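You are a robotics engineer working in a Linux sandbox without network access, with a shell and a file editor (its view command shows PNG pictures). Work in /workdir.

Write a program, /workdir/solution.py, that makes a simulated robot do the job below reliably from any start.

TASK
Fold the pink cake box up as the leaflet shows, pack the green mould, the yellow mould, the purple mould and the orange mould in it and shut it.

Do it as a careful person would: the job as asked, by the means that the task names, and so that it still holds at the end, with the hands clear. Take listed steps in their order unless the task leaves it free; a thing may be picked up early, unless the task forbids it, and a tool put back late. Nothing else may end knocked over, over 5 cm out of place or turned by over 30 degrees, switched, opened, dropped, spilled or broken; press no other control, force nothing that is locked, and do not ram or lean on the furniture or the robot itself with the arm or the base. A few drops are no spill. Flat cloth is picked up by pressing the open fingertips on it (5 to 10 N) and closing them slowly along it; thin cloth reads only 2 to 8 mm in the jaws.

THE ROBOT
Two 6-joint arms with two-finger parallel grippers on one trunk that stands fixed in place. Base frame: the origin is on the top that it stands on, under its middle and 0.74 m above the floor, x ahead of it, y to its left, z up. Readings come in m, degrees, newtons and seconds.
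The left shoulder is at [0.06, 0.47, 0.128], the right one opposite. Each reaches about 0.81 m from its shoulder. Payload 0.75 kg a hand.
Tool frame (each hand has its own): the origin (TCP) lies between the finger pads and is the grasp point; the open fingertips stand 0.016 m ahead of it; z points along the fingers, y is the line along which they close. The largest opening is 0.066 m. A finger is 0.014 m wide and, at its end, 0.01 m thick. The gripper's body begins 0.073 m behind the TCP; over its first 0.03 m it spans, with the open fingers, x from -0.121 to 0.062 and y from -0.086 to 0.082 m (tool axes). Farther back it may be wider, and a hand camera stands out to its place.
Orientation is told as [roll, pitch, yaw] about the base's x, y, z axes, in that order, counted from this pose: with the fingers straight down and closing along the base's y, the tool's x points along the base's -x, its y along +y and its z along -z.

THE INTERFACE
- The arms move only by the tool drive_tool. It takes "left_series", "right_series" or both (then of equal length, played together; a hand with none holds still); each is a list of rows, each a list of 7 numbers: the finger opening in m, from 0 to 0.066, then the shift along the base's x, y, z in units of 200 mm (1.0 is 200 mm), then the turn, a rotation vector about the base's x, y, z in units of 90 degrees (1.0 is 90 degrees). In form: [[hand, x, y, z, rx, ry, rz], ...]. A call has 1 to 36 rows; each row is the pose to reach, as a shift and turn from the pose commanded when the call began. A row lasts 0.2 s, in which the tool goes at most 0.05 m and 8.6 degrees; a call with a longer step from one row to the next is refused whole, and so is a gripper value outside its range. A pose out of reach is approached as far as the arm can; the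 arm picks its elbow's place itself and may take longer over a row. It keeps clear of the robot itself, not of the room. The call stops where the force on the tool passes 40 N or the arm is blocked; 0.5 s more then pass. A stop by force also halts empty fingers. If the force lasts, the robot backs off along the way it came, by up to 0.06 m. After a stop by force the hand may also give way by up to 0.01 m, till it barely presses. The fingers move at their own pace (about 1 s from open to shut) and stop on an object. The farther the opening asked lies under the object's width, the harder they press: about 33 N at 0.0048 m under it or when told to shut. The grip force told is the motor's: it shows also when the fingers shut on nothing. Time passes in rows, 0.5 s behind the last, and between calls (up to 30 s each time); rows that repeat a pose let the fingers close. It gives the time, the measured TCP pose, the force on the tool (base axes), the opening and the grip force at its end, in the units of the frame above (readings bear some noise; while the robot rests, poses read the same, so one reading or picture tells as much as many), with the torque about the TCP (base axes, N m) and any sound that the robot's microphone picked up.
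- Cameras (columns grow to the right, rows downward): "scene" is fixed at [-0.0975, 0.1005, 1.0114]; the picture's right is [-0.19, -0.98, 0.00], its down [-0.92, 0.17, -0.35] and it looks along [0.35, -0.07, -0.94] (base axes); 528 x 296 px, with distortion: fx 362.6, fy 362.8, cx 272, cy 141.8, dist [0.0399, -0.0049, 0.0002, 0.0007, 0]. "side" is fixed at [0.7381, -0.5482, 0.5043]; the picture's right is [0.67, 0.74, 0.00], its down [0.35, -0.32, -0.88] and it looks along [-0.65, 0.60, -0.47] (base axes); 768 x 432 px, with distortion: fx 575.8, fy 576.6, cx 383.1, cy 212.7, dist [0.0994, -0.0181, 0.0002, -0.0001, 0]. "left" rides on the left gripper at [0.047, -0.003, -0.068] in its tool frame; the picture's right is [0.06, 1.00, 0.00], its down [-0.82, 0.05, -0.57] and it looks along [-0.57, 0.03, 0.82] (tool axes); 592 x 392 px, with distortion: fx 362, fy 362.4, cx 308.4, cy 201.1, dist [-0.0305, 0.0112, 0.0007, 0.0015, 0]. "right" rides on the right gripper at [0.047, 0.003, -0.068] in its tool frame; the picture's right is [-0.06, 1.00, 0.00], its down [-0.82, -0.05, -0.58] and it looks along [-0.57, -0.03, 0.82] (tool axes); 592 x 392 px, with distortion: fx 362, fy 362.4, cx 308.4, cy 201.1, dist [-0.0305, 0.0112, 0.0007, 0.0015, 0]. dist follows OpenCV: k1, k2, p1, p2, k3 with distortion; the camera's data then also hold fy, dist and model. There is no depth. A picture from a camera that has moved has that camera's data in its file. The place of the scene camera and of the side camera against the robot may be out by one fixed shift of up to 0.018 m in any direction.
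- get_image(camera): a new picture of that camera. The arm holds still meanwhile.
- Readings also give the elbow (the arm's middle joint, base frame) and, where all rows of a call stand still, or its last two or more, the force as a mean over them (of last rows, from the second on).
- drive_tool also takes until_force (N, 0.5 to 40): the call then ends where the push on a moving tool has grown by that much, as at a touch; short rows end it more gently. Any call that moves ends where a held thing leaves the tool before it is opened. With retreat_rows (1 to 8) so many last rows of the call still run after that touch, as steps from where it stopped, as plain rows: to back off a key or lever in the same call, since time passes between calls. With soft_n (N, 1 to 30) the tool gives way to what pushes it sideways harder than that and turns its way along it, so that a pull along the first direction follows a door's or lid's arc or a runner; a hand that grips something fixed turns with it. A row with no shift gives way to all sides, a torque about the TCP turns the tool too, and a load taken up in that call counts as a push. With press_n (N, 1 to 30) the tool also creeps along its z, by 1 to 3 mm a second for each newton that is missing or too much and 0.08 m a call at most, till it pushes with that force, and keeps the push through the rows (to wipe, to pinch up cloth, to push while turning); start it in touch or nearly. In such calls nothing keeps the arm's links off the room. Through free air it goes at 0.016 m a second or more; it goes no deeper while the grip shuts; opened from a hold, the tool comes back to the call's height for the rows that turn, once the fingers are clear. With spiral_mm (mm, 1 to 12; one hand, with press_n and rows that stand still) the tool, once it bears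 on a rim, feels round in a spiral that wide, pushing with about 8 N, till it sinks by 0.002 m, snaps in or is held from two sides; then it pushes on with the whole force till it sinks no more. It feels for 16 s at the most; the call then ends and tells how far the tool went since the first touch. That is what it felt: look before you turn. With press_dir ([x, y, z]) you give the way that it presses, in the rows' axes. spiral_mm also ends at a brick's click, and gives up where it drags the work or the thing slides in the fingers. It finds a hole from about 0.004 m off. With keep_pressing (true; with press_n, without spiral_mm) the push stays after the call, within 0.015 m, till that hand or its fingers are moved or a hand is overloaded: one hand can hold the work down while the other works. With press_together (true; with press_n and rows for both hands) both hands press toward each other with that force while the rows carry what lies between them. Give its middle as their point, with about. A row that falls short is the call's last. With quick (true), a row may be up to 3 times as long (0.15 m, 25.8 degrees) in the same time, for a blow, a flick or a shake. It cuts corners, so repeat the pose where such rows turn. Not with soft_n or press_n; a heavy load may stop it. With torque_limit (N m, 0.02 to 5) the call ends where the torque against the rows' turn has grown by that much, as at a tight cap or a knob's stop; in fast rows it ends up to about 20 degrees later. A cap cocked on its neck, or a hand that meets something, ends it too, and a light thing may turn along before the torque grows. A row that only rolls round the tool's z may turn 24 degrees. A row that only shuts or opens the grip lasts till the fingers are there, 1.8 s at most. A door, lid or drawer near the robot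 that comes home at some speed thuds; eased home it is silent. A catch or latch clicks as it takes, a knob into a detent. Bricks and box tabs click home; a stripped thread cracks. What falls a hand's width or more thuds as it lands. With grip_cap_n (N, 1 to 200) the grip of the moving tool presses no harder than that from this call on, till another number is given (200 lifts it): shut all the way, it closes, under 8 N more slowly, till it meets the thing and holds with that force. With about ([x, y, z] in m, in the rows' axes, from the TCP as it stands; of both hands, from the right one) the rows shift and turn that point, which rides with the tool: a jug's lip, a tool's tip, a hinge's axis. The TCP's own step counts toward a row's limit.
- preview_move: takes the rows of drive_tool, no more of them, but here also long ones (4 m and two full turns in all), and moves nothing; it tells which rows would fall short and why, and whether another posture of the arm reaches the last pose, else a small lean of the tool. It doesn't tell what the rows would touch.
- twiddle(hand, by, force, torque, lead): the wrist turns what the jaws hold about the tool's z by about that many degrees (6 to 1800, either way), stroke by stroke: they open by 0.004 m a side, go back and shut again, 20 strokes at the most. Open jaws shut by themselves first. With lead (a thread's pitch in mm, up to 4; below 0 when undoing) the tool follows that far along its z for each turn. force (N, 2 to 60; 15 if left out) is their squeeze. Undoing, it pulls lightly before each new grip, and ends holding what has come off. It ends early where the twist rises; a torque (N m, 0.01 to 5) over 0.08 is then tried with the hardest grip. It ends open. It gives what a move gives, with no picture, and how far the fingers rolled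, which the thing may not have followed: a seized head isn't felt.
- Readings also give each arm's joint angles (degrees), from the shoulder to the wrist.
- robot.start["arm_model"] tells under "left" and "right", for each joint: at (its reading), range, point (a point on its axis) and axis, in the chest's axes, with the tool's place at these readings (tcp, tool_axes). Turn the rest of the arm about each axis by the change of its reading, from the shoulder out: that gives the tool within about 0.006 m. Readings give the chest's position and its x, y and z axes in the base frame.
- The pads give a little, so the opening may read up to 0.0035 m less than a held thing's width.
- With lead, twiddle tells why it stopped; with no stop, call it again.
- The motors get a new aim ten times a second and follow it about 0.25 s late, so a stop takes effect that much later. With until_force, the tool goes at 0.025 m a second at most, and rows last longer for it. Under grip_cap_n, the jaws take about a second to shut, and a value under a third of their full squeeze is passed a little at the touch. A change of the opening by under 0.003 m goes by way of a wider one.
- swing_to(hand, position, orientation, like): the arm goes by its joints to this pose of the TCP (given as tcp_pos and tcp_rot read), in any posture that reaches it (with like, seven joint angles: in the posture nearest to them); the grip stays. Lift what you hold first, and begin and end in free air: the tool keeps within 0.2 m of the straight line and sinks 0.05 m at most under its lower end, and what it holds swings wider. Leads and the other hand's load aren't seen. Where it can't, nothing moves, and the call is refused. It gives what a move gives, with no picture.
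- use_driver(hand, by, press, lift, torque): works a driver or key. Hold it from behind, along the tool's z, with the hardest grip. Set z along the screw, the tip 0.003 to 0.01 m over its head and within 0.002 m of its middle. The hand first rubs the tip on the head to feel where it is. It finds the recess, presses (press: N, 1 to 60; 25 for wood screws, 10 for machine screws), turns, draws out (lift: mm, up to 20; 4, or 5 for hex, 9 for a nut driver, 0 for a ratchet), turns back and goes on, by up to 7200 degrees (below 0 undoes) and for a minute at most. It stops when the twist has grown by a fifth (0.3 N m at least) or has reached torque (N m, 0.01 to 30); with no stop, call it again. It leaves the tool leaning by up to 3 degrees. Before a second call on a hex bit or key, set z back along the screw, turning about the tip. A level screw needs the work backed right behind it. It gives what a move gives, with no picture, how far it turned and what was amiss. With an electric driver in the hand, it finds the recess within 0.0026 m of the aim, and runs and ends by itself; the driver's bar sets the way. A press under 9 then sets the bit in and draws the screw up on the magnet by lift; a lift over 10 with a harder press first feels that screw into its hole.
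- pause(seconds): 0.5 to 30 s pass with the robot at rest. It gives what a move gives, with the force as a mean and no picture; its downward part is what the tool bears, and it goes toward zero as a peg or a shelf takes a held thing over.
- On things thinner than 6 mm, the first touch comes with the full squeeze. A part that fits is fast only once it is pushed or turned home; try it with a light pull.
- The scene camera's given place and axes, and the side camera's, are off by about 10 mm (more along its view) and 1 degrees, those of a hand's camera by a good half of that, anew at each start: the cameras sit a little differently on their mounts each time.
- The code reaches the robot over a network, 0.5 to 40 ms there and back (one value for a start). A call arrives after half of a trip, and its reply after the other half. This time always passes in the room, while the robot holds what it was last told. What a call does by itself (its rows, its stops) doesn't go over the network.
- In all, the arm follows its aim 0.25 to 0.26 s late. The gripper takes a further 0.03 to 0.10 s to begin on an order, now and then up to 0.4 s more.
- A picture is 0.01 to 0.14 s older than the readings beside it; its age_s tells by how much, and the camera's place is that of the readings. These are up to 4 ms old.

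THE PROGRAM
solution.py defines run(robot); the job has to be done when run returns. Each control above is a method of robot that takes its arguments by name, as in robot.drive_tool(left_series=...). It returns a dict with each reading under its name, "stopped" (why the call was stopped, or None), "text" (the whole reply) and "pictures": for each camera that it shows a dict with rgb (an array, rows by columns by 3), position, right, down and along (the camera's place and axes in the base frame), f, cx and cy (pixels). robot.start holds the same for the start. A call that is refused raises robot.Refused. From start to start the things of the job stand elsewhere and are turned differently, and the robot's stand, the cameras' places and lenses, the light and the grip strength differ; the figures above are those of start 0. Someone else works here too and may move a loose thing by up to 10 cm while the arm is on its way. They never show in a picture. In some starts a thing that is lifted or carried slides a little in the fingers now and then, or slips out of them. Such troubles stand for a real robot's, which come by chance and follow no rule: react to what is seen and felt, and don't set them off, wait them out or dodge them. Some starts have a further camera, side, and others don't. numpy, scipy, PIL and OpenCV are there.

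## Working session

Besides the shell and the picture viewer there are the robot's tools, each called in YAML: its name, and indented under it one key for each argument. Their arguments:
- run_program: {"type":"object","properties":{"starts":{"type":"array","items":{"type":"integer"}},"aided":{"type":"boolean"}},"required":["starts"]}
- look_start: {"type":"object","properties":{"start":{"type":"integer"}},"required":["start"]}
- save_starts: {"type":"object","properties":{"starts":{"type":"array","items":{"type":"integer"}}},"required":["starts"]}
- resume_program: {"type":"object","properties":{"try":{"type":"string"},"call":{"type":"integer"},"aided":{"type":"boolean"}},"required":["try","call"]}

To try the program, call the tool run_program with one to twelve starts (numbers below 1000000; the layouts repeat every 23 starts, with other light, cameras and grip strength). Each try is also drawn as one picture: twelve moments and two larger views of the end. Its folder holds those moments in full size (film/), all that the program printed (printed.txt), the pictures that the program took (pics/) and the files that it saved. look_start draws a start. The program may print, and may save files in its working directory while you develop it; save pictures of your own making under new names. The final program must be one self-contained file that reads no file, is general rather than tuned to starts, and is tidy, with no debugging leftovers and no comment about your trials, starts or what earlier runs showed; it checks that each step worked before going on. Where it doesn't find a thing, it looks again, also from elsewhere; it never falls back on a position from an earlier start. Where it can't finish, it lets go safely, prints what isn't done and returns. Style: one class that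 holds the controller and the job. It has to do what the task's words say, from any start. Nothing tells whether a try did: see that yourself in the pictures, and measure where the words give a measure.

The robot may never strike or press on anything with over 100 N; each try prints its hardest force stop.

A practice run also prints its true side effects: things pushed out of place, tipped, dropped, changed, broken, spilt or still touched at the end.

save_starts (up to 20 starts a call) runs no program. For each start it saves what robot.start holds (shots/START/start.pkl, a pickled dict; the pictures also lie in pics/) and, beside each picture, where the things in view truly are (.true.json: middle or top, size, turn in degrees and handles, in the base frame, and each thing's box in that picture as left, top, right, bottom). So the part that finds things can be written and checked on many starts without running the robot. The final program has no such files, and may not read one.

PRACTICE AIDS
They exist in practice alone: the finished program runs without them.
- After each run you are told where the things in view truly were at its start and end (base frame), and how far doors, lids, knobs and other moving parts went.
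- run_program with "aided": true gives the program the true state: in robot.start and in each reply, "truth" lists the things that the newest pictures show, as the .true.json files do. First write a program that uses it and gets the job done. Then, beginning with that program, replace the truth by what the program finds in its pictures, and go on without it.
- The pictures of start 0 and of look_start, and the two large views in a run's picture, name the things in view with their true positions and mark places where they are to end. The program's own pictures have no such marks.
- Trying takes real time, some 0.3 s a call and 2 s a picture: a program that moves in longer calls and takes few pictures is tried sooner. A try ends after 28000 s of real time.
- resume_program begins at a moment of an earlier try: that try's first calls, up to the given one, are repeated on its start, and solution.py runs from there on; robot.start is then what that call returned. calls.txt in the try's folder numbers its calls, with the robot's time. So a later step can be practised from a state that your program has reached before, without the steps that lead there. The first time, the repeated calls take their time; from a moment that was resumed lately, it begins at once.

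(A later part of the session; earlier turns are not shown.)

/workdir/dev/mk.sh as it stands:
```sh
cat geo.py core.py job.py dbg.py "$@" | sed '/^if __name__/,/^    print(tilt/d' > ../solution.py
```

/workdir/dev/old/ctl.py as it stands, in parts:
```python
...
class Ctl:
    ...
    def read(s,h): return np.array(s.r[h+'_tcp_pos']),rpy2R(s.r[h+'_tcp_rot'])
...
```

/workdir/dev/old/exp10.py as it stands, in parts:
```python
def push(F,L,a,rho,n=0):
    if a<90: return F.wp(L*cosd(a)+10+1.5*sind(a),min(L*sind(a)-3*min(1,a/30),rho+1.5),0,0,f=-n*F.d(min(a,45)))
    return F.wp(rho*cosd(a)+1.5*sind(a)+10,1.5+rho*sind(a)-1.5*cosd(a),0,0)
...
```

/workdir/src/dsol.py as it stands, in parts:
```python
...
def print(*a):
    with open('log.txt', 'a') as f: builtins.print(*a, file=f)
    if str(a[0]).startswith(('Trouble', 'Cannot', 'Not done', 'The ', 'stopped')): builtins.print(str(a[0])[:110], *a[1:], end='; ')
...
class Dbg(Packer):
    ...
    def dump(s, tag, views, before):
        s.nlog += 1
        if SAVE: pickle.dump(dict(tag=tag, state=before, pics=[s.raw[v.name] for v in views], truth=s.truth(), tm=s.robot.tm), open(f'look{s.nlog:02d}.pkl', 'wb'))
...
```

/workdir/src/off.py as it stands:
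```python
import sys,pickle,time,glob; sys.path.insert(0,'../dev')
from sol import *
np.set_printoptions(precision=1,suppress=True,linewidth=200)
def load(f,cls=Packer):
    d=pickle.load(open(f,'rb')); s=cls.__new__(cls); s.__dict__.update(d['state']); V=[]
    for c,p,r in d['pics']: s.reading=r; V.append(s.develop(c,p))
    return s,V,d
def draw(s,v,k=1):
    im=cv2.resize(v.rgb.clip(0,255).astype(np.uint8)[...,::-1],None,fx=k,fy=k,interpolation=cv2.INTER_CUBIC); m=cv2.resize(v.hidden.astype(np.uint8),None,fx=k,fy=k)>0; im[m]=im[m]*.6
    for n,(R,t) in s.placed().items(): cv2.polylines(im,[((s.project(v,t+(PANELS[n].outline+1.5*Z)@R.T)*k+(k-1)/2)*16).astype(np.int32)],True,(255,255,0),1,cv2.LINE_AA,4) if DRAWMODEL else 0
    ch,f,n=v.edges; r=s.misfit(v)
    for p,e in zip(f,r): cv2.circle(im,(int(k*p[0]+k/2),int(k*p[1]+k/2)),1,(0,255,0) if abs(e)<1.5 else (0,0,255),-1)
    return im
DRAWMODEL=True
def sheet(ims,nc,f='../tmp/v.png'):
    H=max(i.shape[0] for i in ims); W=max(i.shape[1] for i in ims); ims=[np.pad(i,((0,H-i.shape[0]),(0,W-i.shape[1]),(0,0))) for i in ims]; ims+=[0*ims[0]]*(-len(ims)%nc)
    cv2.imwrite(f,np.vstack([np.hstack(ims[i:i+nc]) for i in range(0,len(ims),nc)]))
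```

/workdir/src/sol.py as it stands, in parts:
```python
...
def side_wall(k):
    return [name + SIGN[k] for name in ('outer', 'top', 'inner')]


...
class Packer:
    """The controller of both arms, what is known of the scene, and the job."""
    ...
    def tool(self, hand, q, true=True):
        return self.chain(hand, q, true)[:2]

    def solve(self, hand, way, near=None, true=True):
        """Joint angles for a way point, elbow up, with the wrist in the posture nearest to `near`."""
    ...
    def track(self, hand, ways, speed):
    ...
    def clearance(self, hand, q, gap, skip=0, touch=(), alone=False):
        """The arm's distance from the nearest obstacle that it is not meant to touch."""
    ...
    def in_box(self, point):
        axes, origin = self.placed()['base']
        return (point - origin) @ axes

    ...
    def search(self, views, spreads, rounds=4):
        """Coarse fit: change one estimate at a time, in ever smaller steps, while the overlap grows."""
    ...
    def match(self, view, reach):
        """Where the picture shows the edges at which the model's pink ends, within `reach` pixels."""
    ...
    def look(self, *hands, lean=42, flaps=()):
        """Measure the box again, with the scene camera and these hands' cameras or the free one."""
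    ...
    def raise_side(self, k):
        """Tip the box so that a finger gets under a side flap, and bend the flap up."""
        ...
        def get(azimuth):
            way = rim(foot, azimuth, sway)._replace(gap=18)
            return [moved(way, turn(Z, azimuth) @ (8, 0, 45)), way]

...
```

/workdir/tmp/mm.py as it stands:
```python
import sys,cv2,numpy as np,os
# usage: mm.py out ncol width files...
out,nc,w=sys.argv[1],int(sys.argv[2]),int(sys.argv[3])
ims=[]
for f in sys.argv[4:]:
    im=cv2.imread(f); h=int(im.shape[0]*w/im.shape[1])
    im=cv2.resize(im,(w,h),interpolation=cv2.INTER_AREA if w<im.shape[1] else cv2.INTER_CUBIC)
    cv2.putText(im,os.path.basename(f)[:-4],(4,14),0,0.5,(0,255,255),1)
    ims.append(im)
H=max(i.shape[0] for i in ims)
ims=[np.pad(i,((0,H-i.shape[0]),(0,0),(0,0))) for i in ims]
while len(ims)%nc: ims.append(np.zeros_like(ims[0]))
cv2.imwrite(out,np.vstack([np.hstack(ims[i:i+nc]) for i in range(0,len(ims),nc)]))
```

View /workdir/runs/075_start14/film.png

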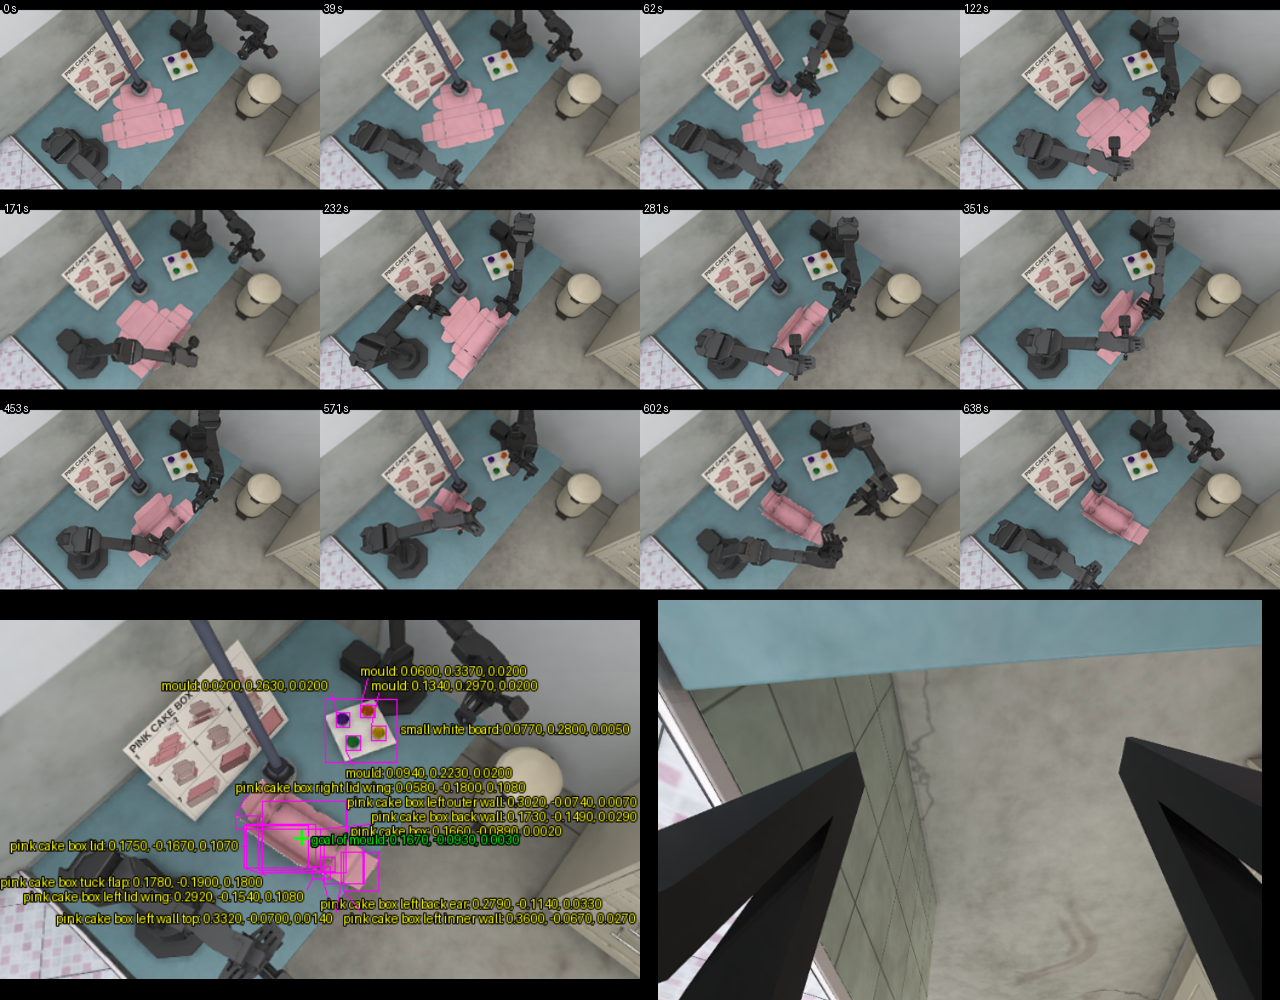

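```bash
cd /workdir/runs; export OMP_NUM_THREADS=1; for s in 0 1 12 2 3 32 35 5 6 8 9; do echo -n "$s: "; python3 - <<EOF
import pickle,glob
d=pickle.load(open(sorted(glob.glob('075_start$s/look*.pkl'))[-1],'rb'))
print({k:d['truth'].get(k) for k in ('lid','tuck','back','front','wing+','wing-')})
EOF
grep -h look 075_start$s/log.txt | tail -1 | cut -c1-120; done; grep -n -B8 -A6 STOP 075_start14/log.txt | cut -c1-200 | head -40; sed -n 160,185p 075_start14/calls.txt
```

```text
0: {'lid': 90.5, 'tuck': 89.1, 'back': 91.4, 'front': 88.6, 'wing+': 90.3, 'wing-': 91.7}
  look34 0.93 t1044 (270 23 1) err[ 0.1  1.5 -0.2] back=94 lid=92 tuck=90 i+=101[94] be-=83[90] top-=80[86] i-=100[94]
1: {'lid': 90.9, 'tuck': 88.6, 'back': 91.4, 'front': 88.3, 'wing+': 93.2, 'wing-': 90.8}
  look34 0.87 t1052 (271 22 0) err[-0.8 -2.6 -1. ] back=93 lid=84 tuck=89 top+=79[85] fe-=97[90] be-=83[90] i-=99[94]
12: {'lid': 89.9, 'tuck': 89.7, 'back': 91.4, 'front': 88.4, 'wing+': 91.8, 'wing-': 90.6}
  look35 0.93 t1055 (202 45 -0) err[1.5 0.8 0.6] back=94 lid=85 tuck=94[90] be+=81[90] i+=101[94] i-=99[93]
2: {'lid': 85.5, 'tuck': 93.6, 'back': 91.4, 'front': 87.9, 'wing+': 91.5, 'wing-': 91.9}
  look37 0.89 t1114 (282 22 0) err[0.5 1.6 0.2] lid=84 tuck=90[94] be+=79[90] i+=101[94]
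3: {'lid': 91.1, 'tuck': 88.4, 'back': 91.4, 'front': 88.3, 'wing+': 93.9, 'wing-': 88.8}
  look41 0.93 t1292 (269 23 -1) err[1.  0.9 0.2] back=93 lid=86 tuck=90 i+=101[94] be-=83[90] i-=100[94]
32: {'lid': 91.1, 'tuck': 88.4, 'back': 91.4, 'front': 88.4, 'wing+': 91.3, 'wing-': 88.6}
  look34 0.88 t1049 (273 26 -0) err[-1.7  2.2 -0. ] back=94 lid=86 tuck=90 i+=100[95] be-=84[90] top-=80[86] i-=100[94]
35: {'lid': 88.5, 'tuck': 91.0, 'back': 91.4, 'front': 88.4, 'wing+': 93.7, 'wing-': 92.1}
  look36 0.77 t1069 (203 44 -1) err[0.9 1.5 0.5] front=88 lid=92 tuck=83[91] be+=83[90] top+=79[85] i+=100[94] fe-=95[90
5: {'lid': 87.6, 'tuck': 91.8, 'back': 91.4, 'front': 88.0, 'wing+': 92.7, 'wing-': 91.3}
  look34 0.89 t1053 (279 22 -1) err[-6.   2.6 -0.1] back=94 lid=90 tuck=90 top+=80[87] i+=100[92] be-=81[90] i-=100[93]
6: {'lid': 88.1, 'tuck': 91.4, 'back': 91.4, 'front': 88.4, 'wing+': 92.1, 'wing-': 90.7}
  look34 0.92 t1022 (246 34 2) err[-7.2  1.3 -0.1] front=88 back=94 lid=90 tuck=86 top+=80[87] i+=100[92] be-=79[90] i-=
8: {'lid': 85.4, 'tuck': 93.6, 'back': 91.4, 'front': 87.8, 'wing+': 89.8, 'wing-': 89.8}
  look34 0.94 t1033 (256 30 0) err[2.  1.4 0.4] back=94 lid=91 tuck=90 be-=84[90] top-=80[87] i-=100[93]
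9: {'lid': 91.1, 'tuck': 88.4, 'back': 91.4, 'front': 88.4, 'wing+': 92.0, 'wing-': 91.7}
  look35 0.88 t1060 (261 23 1) err[ 1.8  1.3 -0.7] back=94 lid=85 tuck=84 top+=76[85] be-=79[90] i-=100[93]
31-    tight fold_ear left (40, 16, 34) margin 24@0 room 8@15
32-  look12 0.88 t453 (266 -100 -4) err[-6.6  1.4  0.6] fe+=91
33-  trace 92[90]
34-side_flap+_raised #159
35-    tight raise_side left (15, 12) margin 27@9 room -0@9
36-  look13 0.88 t477 (267 -97 -5) err[-6.2  1.1  0.4] o+=44 top+=33 i+=4[2]
37-side_flap-_raised #169
38-  look14 0.83 t500 (268 3 0) err[-5.8  2.2  0.3]
39:    STOP #186 stopped in row 17 (right hand): the force on the tool passed its limit at 40 N (the readin [array([1., 2., 3.]), array([-1., -3.,  0.])]
40-Trouble with getting the side flap- raised: stopped in row 17 (right hand): the force on the tool passed its limit at 40 N (the readings are from after the stop); the commanded pose is now the meas
41-  look15 0.11 t540 (234 -271 22) err[  12.8 -100.4  272. ] tilt50 front=88[74] back=97[78] wing+=22 wing-=9[1] o-=-119[21] top-=0[19]
42-  look16 0.11 t540 (227 -273 18) err[   6.1 -101.8  267.9] tilt50 front=87[74] back=97[78] lid=-13[0] tuck=-35[-12] be+=87 wing+=33 o+=54 top+=8 i+=-5 wing-=37[1] o-=-122[21] top-=0[19]
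43-  look17 0.10 t540 (234 -270 22) err[ 13.4 -99.2 272.4] tilt50 front=88[74] back=97[78] lid=-2[0] tuck=-12 be+=83 wing+=23 o+=43 top+=32 i+=4 wing-=6[1] o-=-116[21] top-=0[19]
44-  look18 0.11 t540 (234 -271 22) err[  12.7 -100.   272.1] tilt50 front=88[74] back=97[78] o-=88[21] top-=0[19]
45-  look19 0.11 t540 (234 -271 22) err[  12.9 -100.2  272.1] tilt50 front=88[74] back=97[78] wing-=12[1] o-=-112[21] top-=0[19]
160 460.6 s drive_tool
161 462.3 s drive_tool
162 463.7 s drive_tool
163 465.7 s drive_tool
164 469.7 s drive_tool
165 471.7 s drive_tool
166 472.4 s drive_tool
167 476.7 s drive_tool
168 476.7 s get_image
169 476.8 s get_image
170 479.5 s drive_tool
171 481.2 s drive_tool
172 482.1 s drive_tool
173 484.4 s drive_tool
174 490.2 s drive_tool
175 491.3 s drive_tool
176 492.7 s drive_tool
177 493.8 s drive_tool
178 496.8 s drive_tool
179 500.2 s drive_tool
180 500.2 s get_image
181 500.3 s get_image
182 505.6 s drive_tool
183 507.4 s drive_tool
184 508.8 s drive_tool
185 510.8 s drive_tool
```

```bash
cd /workdir/src; export OMP_NUM_THREADS=1; ls ../runs/075_start14 | head -70 | tr '\n' ' '; ls ../runs/075_start14/pics | tail -22 | tr '\n' ' '; cat > t26.py <<'EOF'
from off import *
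def rows(f,k):
    d=pickle.load(open(sorted(glob.glob(f))[-1],'rb')); s=Packer.__new__(Packer); s.__dict__.update(d); s.steady=lambda *a:0
    def choose(hand,plan,choices,**o):
        ways=Packer.choose(s,hand,plan,choices,**o)
        s.joints[hand]=s.solve(hand,ways[1]); s.gap[hand]=0; s.push[hand]=0*Z
        for i,(q,g,p) in enumerate(s.track(hand,ways[2:-3],60)):
            tip,ax=s.tool(hand,q); b=s.in_box(tip); print(i+1,'x %.0f r %.0f z %.0f'%(b[0],k*b[1]-108.2,b[2]),ax[:,2].round(2),q.round(), round(s.clearance(hand,q,0,0,side_wall(k))))
        raise SystemExit
    s.choose=choose
    try: s.raise_side(k)
    except SystemExit: pass
rows('../runs/075_start14/at_side_flap+*',1)
EOF
timeout 100 python3 t26.py
```

```text
at_back_ear+_folded_133.pkl at_back_ear-_folded_111.pkl at_back_wall_folded_80.pkl at_blank_found_0.pkl at_front_ear+_folded_152.pkl at_front_ear-_folded_126.pkl at_front_wall_folded_44.pkl at_side_flap+_raised_159.pkl at_side_flap-_raised_169.pkl calls.txt film film.png log.txt look01.pkl look02.pkl look03.pkl look04.pkl look05.pkl look06.pkl look07.pkl look08.pkl look09.pkl look10.pkl look11.pkl look12.pkl look13.pkl look14.pkl look15.pkl look16.pkl look17.pkl look18.pkl look19.pkl look20.pkl look21.pkl look22.pkl look23.pkl look24.pkl look25.pkl look26.pkl look27.pkl look28.pkl look29.pkl look30.pkl look31.pkl look32.pkl look33.pkl look34.pkl look35.pkl look36.pkl look37.pkl pics printed.txt solution.py 211_right.json 211_right.png 212_scene.json 212_scene.png 232_left.json 232_left.png 234_right.json 234_right.png 235_scene.json 235_scene.png 237_left.json 237_left.png 240_right.json 240_right.png 241_scene.json 241_scene.png 243_left.json 243_left.png 246_right.json 246_right.png 247_scene.json 247_scene.png 1 x 15 r 77 z 50 [-0.3 -0.7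 -0.7] [ 39.  18. 113.  63.  52. -14.] 42
2 x 15 r 73 z 55 [-0.3 -0.6 -0.7] [ 41.  18. 110.  54.  52.  -3.] 47
3 x 15 r 69 z 60 [-0.2 -0.5 -0.8] [ 43.  18. 106.  46.  54.   8.] 53
4 x 15 r 65 z 65 [-0.2 -0.5 -0.8] [ 46.  18. 101.  38.  56.  18.] 59
5 x 15 r 60 z 69 [-0.2 -0.4 -0.9] [48. 20. 96. 31. 60. 27.] 56
6 x 15 r 55 z 73 [-0.2 -0.3 -0.9] [50. 22. 90. 24. 65. 34.] 52
7 x 15 r 50 z 77 [-0.2 -0.2 -0.9] [52. 24. 84. 19. 71. 40.] 48
8 x 15 r 42 z 80 [-0.2 -0.2 -1. ] [53. 26. 81. 18. 74. 43.] 43
9 x 15 r 33 z 83 [-0.2 -0.1 -1. ] [54. 28. 77. 17. 76. 45.] 39
10 x 15 r 24 z 84 [-0.2 -0.1 -1. ] [55. 29. 74. 17. 77. 46.] 34
11 x 15 r 15 z 84 [-0.2 -0.1 -1. ] [56. 31. 72. 17. 78. 47.] 31
12 x 15 r 7 z 83 [-0.2 -0.1 -1. ] [56. 32. 69. 17. 79. 48.] 27
13 x 15 r -2 z 82 [-0.2 -0.1 -1. ] [57. 34. 67. 16. 79. 48.] 18
14 x 15 r -10 z 79 [-0.2 -0.1 -1. ] [58. 35. 65. 16. 80. 49.] 10
15 x 15 r -18 z 76 [-0.2 -0.1 -1. ] [58. 37. 63. 16. 80. 50.] 1
16 x 15 r -20 z 69 [-0.2 -0.1 -1. ] [58. 38. 63. 16. 79. 50.] -1
17 x 15 r -23 z 62 [-0.2 -0.1 -1. ] [58. 38. 62. 17. 79. 50.] 0
```

```bash
cd /workdir/runs/075_start14; ls pics/*.png | tail -16 | tr '\n' ' '; sed -n 186,200p calls.txt; python3 /workdir/tmp/mm.py /workdir/tmp/v.png 3 520 pics/211_right.png pics/212_scene.png pics/232_left.png pics/234_right.png pics/235_scene.png pics/237_left.png pics/240_right.png pics/241_scene.png pics/243_left.png
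```

```text
pics/182_scene.png pics/189_left.png pics/190_scene.png pics/199_left.png pics/200_scene.png pics/211_right.png pics/212_scene.png pics/232_left.png pics/234_right.png pics/235_scene.png pics/237_left.png pics/240_right.png pics/241_scene.png pics/243_left.png pics/246_right.png pics/247_scene.png 186 514.7 s drive_tool
187 515.4 s swing_to
188 516.2 s swing_to
189 521.0 s drive_tool
190 521.9 s drive_tool
191 522.9 s drive_tool
192 523.8 s drive_tool
193 524.8 s drive_tool
194 525.7 s drive_tool
195 526.6 s drive_tool
196 527.6 s drive_tool
197 529.8 s drive_tool
198 533.5 s drive_tool
199 536.8 s drive_tool
200 536.9 s get_image
```

View /workdir/tmp/v.png

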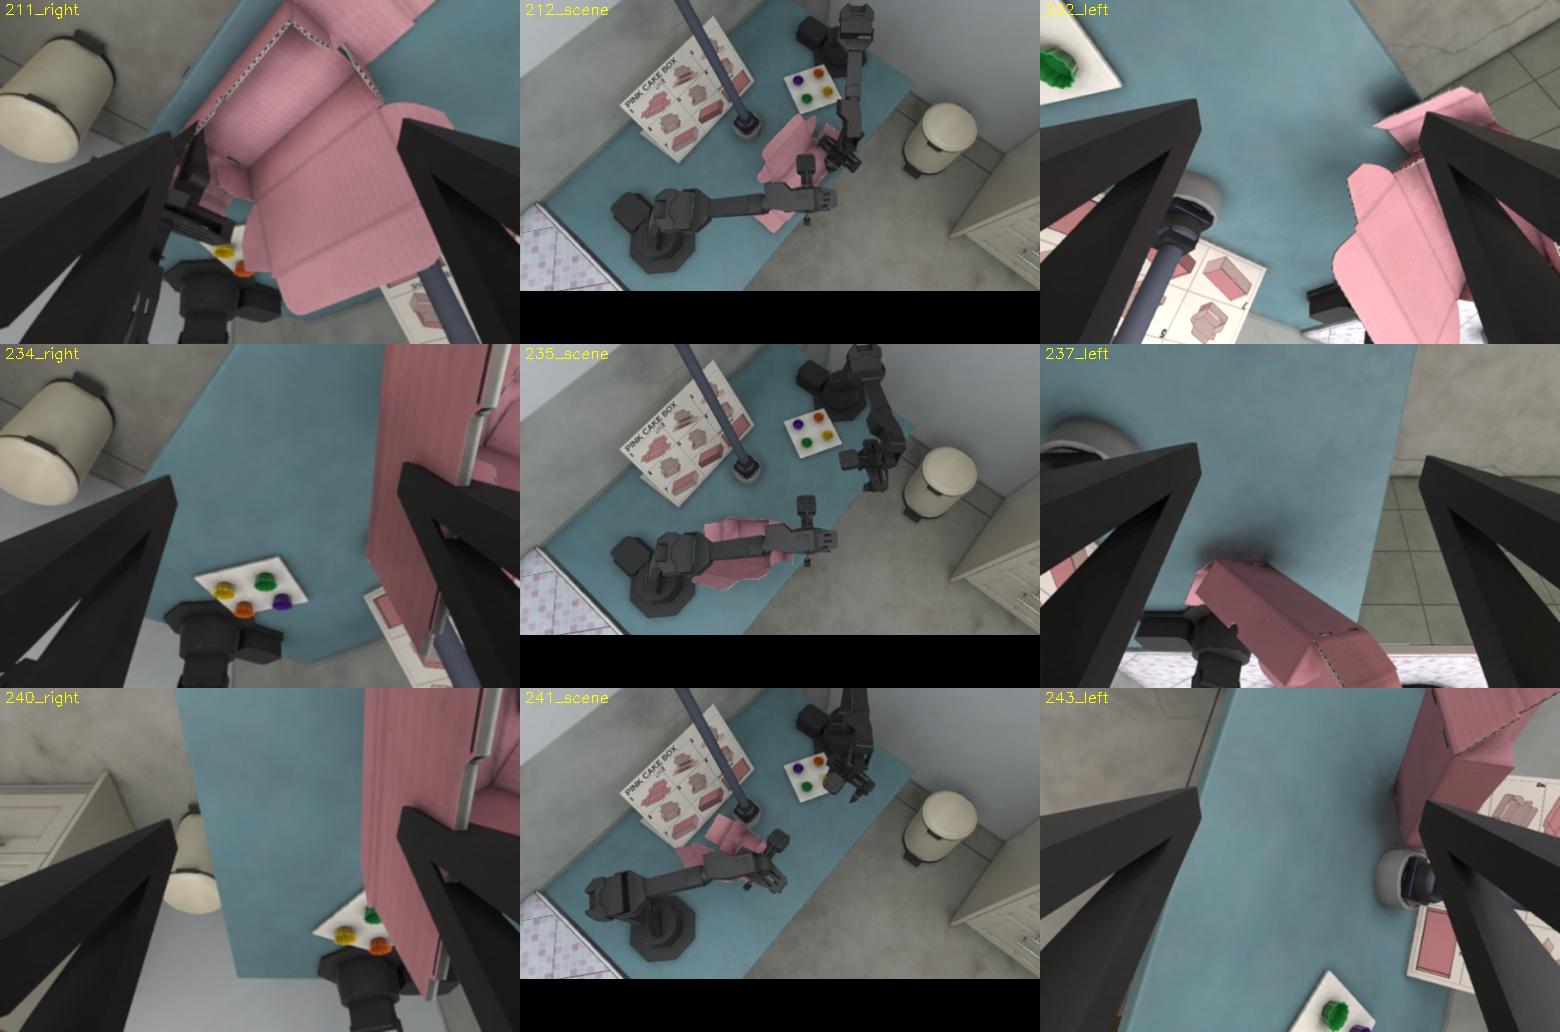

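```bash
cd /workdir/runs/075_start14; python3 - <<'EOF'
import cv2,numpy as np
a=[cv2.imread(f'pics/{n}_right.png')[:,330:] for n in (234,240,246)]
im=np.hstack([cv2.resize((255*(x/255.)**.6).astype(np.uint8),None,fx=2,fy=2,interpolation=cv2.INTER_CUBIC) for x in a]); cv2.imwrite('/workdir/tmp/v.png',im)
EOF
```

```text
(no output)
```

View /workdir/tmp/v.png

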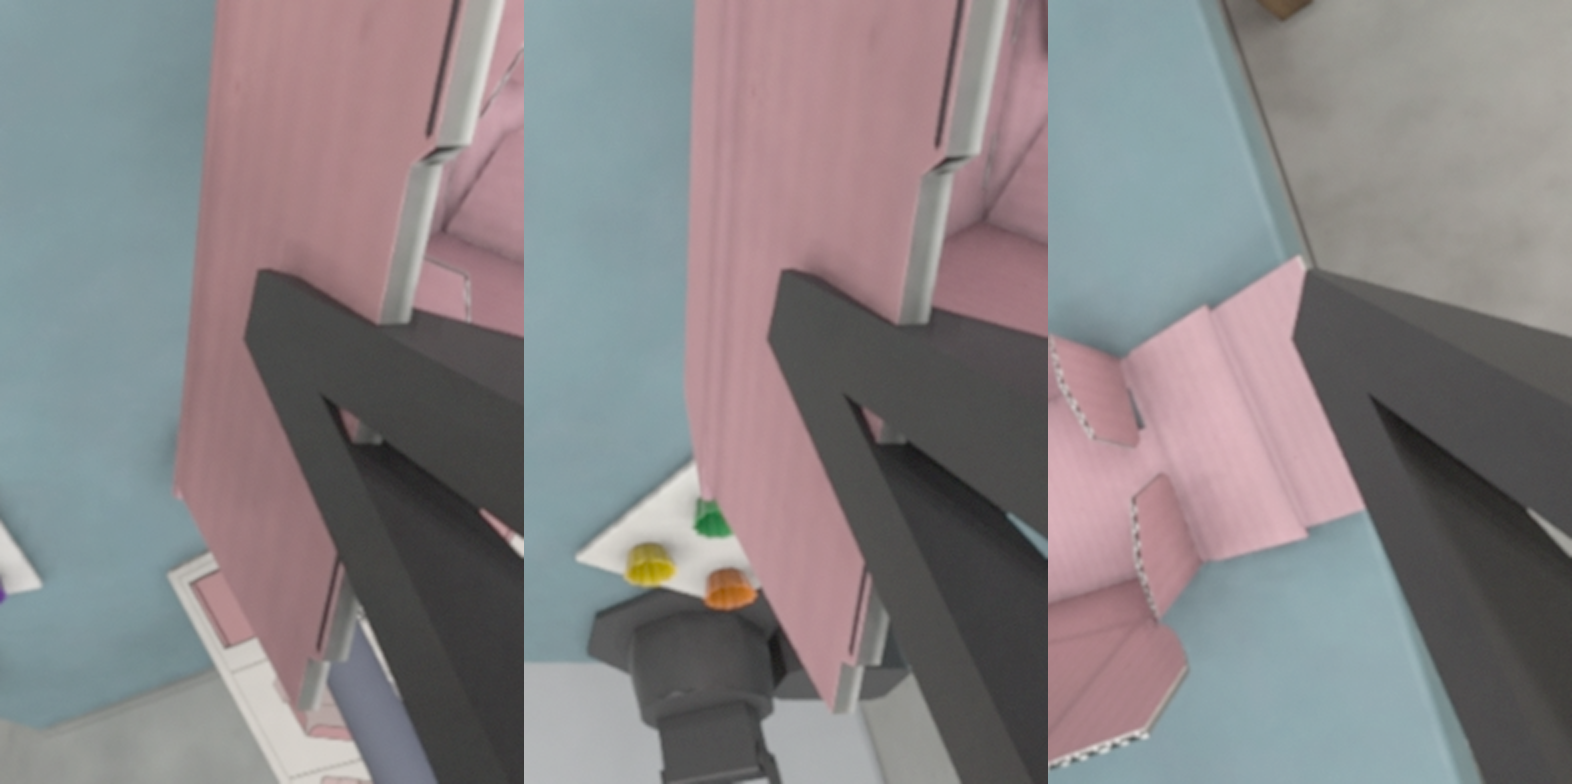

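```bash
cd /workdir/runs; export OMP_NUM_THREADS=1; python3 - <<'EOF'
import glob,re,pickle
for r in sorted(glob.glob('07[45]_start*')):
    L=open(r+'/log.txt').read().split('\n')
    for i,l in enumerate(L):
        if 'SHUT' in l:
            n=[int(m[1]) for x in L[:i] for m in [re.match(r'  look(\d+)',x)] if m][-1]
            d=pickle.load(open(f'{r}/look{n:02d}.pkl','rb')); t=d['truth']; e=[x for x in L[:i] if x.startswith('  look')][-1]
            P=re.findall(r'(-?\d+)/(-?\d+) x(\d+)',l); x0=int(P[0][2])
            print(r[1:3],r[9:].ljust(2),'w %.0f %.0f'%(t['wing+'],t['wing-']),'in %.0f %.0f'%(t['outer+']+t['top+']+t['inner+']-270,t['outer-']+t['top-']+t['inner-']-270),re.search(r'err\[(.*?)\]',e)[1].ljust(14),' '.join(f'{a}/{b}{int(c)-x0:+d}'.ljust(10) for a,b,c in P[2:10]))
EOF
```

```text
74 10 w 93 90 in -1 -1 -4.8 -0.1 -0.1 13/95+0    21/101+0   32/101+1   42/120+5   56/112+1   68/104-5   73/101-4   78/99-4   
74 11 w 92 88 in 0 -1  8.1 -4.  -0.7 13/96+0    22/101+0   33/99+0    44/116+1   58/113-1   66/103-6   73/101-6   78/99-6   
74 13 w 91 93 in 0 -1  0.8 -4.3 -0.8 11/97+0    22/104+2   31/105+4   40/123+7   53/121+7   62/122+8   68/117+8   73/112+8  
74 15 w 92 88 in -1 -1 -6.4  2.6  0.9 13/92+0    22/99+0    31/101+4   41/117+6   55/114+4   63/116+5   72/101+1   78/99+1   
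74 18 w 91 93 in -1 -1 -4.5  1.3  0.1 13/94+0    22/104+0   31/104+4   40/116+5   55/119+6   63/117+6   68/112+5   74/104+6  
74 19 w 90 88 in 0 -1  3.8 -0.7  0.5 11/100+1   17/104+2   26/108+6   35/125+10  49/125+10  60/123+8   68/118+7   72/113+8  
74 20 w 89 90 in -1 -1  2.8 -2.  -0.1 11/103+0   21/102+1   30/105+3   39/125+8   54/121+6   62/122+6   69/117+7   73/112+7  
74 21 w 89 92 in -1 -1  4.5 -4.1 -0.  12/96+0    19/102+1   25/116+12  32/129+15  42/129+15  55/130+16  61/127+16  65/123+16 
74 22 w 91 88 in 0 -1  1.5 -0.8  0.1 11/99-1    20/110+3   28/107+6   37/126+10  55/126+7   67/111+0   72/101-2   78/99-2   
74 7  w 92 93 in -1 -1  0.  -3.6  0.3 11/97+0    21/102+0   33/100+1   40/119+4   56/117+2   64/119+2   70/107+2   76/100+2  
74 9  w 92 89 in 0 -1  3.8 -0.7 -0.6 13/95+0    22/100+0   33/102+2   42/116+4   61/104-3   62/96-4    75/73-8    80/70-8   
74 9  w 92 89 in -1 -1  2.7  0.7 -0.1 68/69-22   73/69-22   78/69-20   82/69-20   84/59-19   86/44-19  
74 9  w 92 89 in -1 -1  2.2  0.7 -0.4 68/69-22   73/69-21   78/69-19   82/69-19   85/64-19   86/50-19  
74 9  w 90 89 in -1 -1  2.4  0.5 -0.5 68/69-22   72/69-21   78/69-19   82/69-19   85/63-18   86/52-18  
75 0  w 90 92 in -0 -1  1.6 -0.6  0.  13/96+0    21/103+2   31/105+4   39/135+8   53/128+6   64/122+4   70/114+5   76/104+5  
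75 1  w 93 91 in 0 -1  0.4 -4.2 -0.4 11/98+0    21/106+0   31/103+1   36/132+6   51/137+7   61/130+6   69/118+5   73/113+5  
75 12 w 92 91 in -0 -1  2.8 -3.2  0.4 11/95+0    21/106+3   28/104+4   36/138+11  49/137+11  61/130+9   67/125+8   72/117+9  
75 2  w 92 92 in 0 -1  2.2 -0.3 -0.  11/102+2   19/105+2   26/107+7   33/141+16  30/134+26  31/137+44  20/129+54  13/131+62 
75 2  w 92 92 in 0 -1  1.7 -0.8  0.2 16/98-1    25/103-1   31/110+5   35/135+12  48/141+13  62/140+12  67/133+13  66/123+13 
75 3  w 94 85 in -1 -1  1.6 -1.5  0.4 9/100+0    19/109+2   29/107+4   33/135+9   48/139+9   61/136+9   68/130+9   72/116+6  
75 32 w 91 88 in 0 -1 -0.1 -1.  -0.2 13/95+0    21/102+0   30/106+5   35/133+11  50/138+9   64/130+7   68/123+7   73/114+6  
75 35 w 94 92 in 0 -1  2.2 -2.7  0.1 13/91+0    21/102+1   31/102+2   38/138+10  49/133+9   63/134+9   68/125+10  72/117+10 
75 5  w 93 91 in -1 -1 -5.5  1.   0.5 12/95+0    21/101+1   24/113+12  29/140+18  42/140+18  58/138+16  64/132+15  62/126+15 
75 6  w 92 91 in -0 -1 -6.7 -1.6  0.3 10/98+0    20/104+1   28/108+7   34/139+13  46/138+13  60/138+13  68/131+11  70/119+11 
75 8  w 90 90 in -1 -1  1.9 -0.6  0.  12/96+1    21/101+1   32/105+4   37/147+14  49/140+13  62/136+11  67/127+11  68/120+11 
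75 9  w 92 92 in -0 -1  2.6 -1.2 -0.5 13/93-1    22/99-1    33/99+0    46/116-3   59/115-6   70/103-9   74/101-9   79/98-8   
```

```bash
which gcc cc g++ clang; python3 -c "import numba" ; cd /workdir/runs; python3 - <<'EOF'
import glob,re,numpy as np,pickle
T={}
for r in sorted(glob.glob('07[45]_start*')):
    for l in open(r+'/log.txt'):
        if 'SHUT' in l:
            P=np.array(re.findall(r'(-?\d+)/(-?\d+) x(\d+)t\d+ e(-?\d+),(-?\d+)',l),float); P[:,2]-=P[0,2]; T[r]=P; break
pickle.dump(T,open('/workdir/tmp/traces.pkl','wb'))
for g in '074','075': print(np.median([P for r,P in T.items() if r.startswith(g)],0).T)
EOF
```

```text
[[ -1.   0.  12.  21.  31.  40.  55.  63.  70.  76.  84.  91.]
 [ 70.  79.  96. 102. 104. 120. 119. 117. 107. 100.  95.  88.]
 [  0.   0.   0.   0.   4.   6.   6.   5.   2.   2.   1.   1.]
 [ -2.  -2.  -2.  -4.  -4.   2.   2.   2.   2.   2.  -3.  -3.]
 [  0.  -1.  -2.  -1.   0.   2.   2.   2.   3.   4.  -2.  -2.]]
[[  0.   0.  12.  21.  30.  36.  49.  61.  68.  72.  83.  91.]
 [ 70.  79.  96. 103. 105. 138. 137. 134. 125. 117.  95.  88.]
 [  0.   0.   0.   1.   4.  11.   9.   9.   9.   9.   7.   7.]
 [ -1.  -1.  -2.  -4.  -3.   2.   2.   2.   1.   2.  -3.  -3.]
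 [  0.  -1.  -1.  -1.   0.   3.   2.   1.   3.   6.  -2.  -2.]]which: no gcc in (/usr/local/sbin:/usr/local/bin:/usr/sbin:/usr/bin:/sbin:/bin)
which: no cc in (/usr/local/sbin:/usr/local/bin:/usr/sbin:/usr/bin:/sbin:/bin)
which: no g++ in (/usr/local/sbin:/usr/local/bin:/usr/sbin:/usr/bin:/sbin:/bin)
which: no clang in (/usr/local/sbin:/usr/local/bin:/usr/sbin:/usr/bin:/sbin:/bin)
Traceback (most recent call last):
  File "<string>", line 1, in <module>
    import numba
ModuleNotFoundError: No module named 'numba'
```

```bash
cd /workdir/src; ls -la; wc -l a_head.py b_arm.py c_see.py d_job.py; cat mk.sh; cat ed.py
```

```text
total 520
drwxr-xr-x 2 agent agent  4096 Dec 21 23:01 .
drwxr-xr-x 9 agent agent  4096 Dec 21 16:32 ..
-rw-r--r-- 1 agent agent  9452 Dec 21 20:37 a_head.py
-rw-r--r-- 1 agent agent 16957 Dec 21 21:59 b_arm.py
-rw-r--r-- 1 agent agent 17319 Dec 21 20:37 c_see.py
-rw-r--r-- 1 agent agent 62642 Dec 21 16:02 cal.pkl
-rw-r--r-- 1 agent agent 35486 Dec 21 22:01 d_job.py
-rw-r--r-- 1 agent agent  8636 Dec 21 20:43 dbg.py
-rw-r--r-- 1 agent agent  4759 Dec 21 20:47 dry.py
-rw-r--r-- 1 agent agent 87850 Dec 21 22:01 dsol.py
-rw-r--r-- 1 agent agent  5484 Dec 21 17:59 e1.py
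-rw-r--r-- 1 agent agent  1330 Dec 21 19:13 e2.py
-rw-r--r-- 1 agent agent 14741 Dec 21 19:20 e3.py
-rw-r--r-- 1 agent agent  1566 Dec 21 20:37 e4.py
-rw-r--r-- 1 agent agent  5649 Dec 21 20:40 e5.py
-rw-r--r-- 1 agent agent  3386 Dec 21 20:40 e5b.py
-rw-r--r-- 1 agent agent   442 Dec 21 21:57 e6.py
-rw-r--r-- 1 agent agent  2947 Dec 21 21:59 e7.py
-rw-r--r-- 1 agent agent   510 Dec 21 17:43 ed.py
-rw-r--r-- 1 agent agent   219 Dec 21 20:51 log.txt
-rw-r--r-- 1 agent agent   254 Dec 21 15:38 mk.sh
-rw-r--r-- 1 agent agent  1198 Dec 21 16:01 off.py
-rw-r--r-- 1 agent agent 79214 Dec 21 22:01 sol.py
-rw-r--r-- 1 agent agent  1375 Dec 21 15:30 t1.py
-rw-r--r-- 1 agent agent   435 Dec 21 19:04 t10.py
-rw-r--r-- 1 agent agent  1078 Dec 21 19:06 t11.py
-rw-r--r-- 1 agent agent  1914 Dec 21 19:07 t12.py
-rw-r--r-- 1 agent agent   709 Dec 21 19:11 t13.py
-rw-r--r-- 1 agent agent  1235 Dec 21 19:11 t14.py
-rw-r--r-- 1 agent agent   697 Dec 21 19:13 t15.py
-rw-r--r-- 1 agent agent   913 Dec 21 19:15 t16.py
-rw-r--r-- 1 agent agent  1298 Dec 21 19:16 t17.py
-rw-r--r-- 1 agent agent  1424 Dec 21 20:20 t18.py
-rw-r--r-- 1 agent agent  1379 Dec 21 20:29 t19.py
-rw-r--r-- 1 agent agent  1240 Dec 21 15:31 t2.py
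-rw-r--r-- 1 agent agent   726 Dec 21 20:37 t20.py
-rw-r--r-- 1 agent agent   922 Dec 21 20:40 t21.py
-rw-r--r-- 1 agent agent   991 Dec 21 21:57 t22.py
-rw-r--r-- 1 agent agent  1506 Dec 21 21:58 t23.py
-rw-r--r-- 1 agent agent   316 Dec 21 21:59 t24.py
-rw-r--r-- 1 agent agent   763 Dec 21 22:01 t25.py
-rw-r--r-- 1 agent agent   718 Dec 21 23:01 t26.py
-rw-r--r-- 1 agent agent   760 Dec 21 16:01 t3.py
-rw-r--r-- 1 agent agent  2486 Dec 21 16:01 t4.py
-rw-r--r-- 1 agent agent   551 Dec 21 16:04 t5.py
-rw-r--r-- 1 agent agent   922 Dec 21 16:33 t6.py
-rw-r--r-- 1 agent agent   355 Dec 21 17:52 t7.py
-rw-r--r-- 1 agent agent   440 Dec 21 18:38 t8.py
-rw-r--r-- 1 agent agent   313 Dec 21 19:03 t9.py
  236 a_head.py
  336 b_arm.py
  322 c_see.py
  710 d_job.py
 1604 total
cd /workdir/src; cat a_head.py b_arm.py c_see.py d_job.py > sol.py
if [ "$1" = final ]; then cp sol.py ../solution.py; else cat sol.py dbg.py > dsol.py; cp dsol.py ../solution.py; printf '\n\n%b\n' "${1:-def run(robot): go(robot)}" >> ../solution.py; fi
def sub(f,a,b,n=1):
    s=open(f).read(); assert s.count(a)>=1,(f,a); assert n==0 or s.count(a)==1,('many',f,a); open(f,'w').write(s.replace(a,b))
def meth(f,name,text):
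    import re
    s=open(f).read(); m=re.search(r'^    (@staticmethod\n    )?def '+name+r'\(',s,re.M); e=re.search(r'^(    (def |@|# ----)|def |\ndef )',s[m.end():],re.M)
    open(f,'w').write(s[:m.start()]+(text.strip('\n')+'\n\n' if text else '')+(s[m.end()+e.start():] if e else ''))
A,B,C,D='a_head.py','b_arm.py','c_see.py','d_job.py'
```

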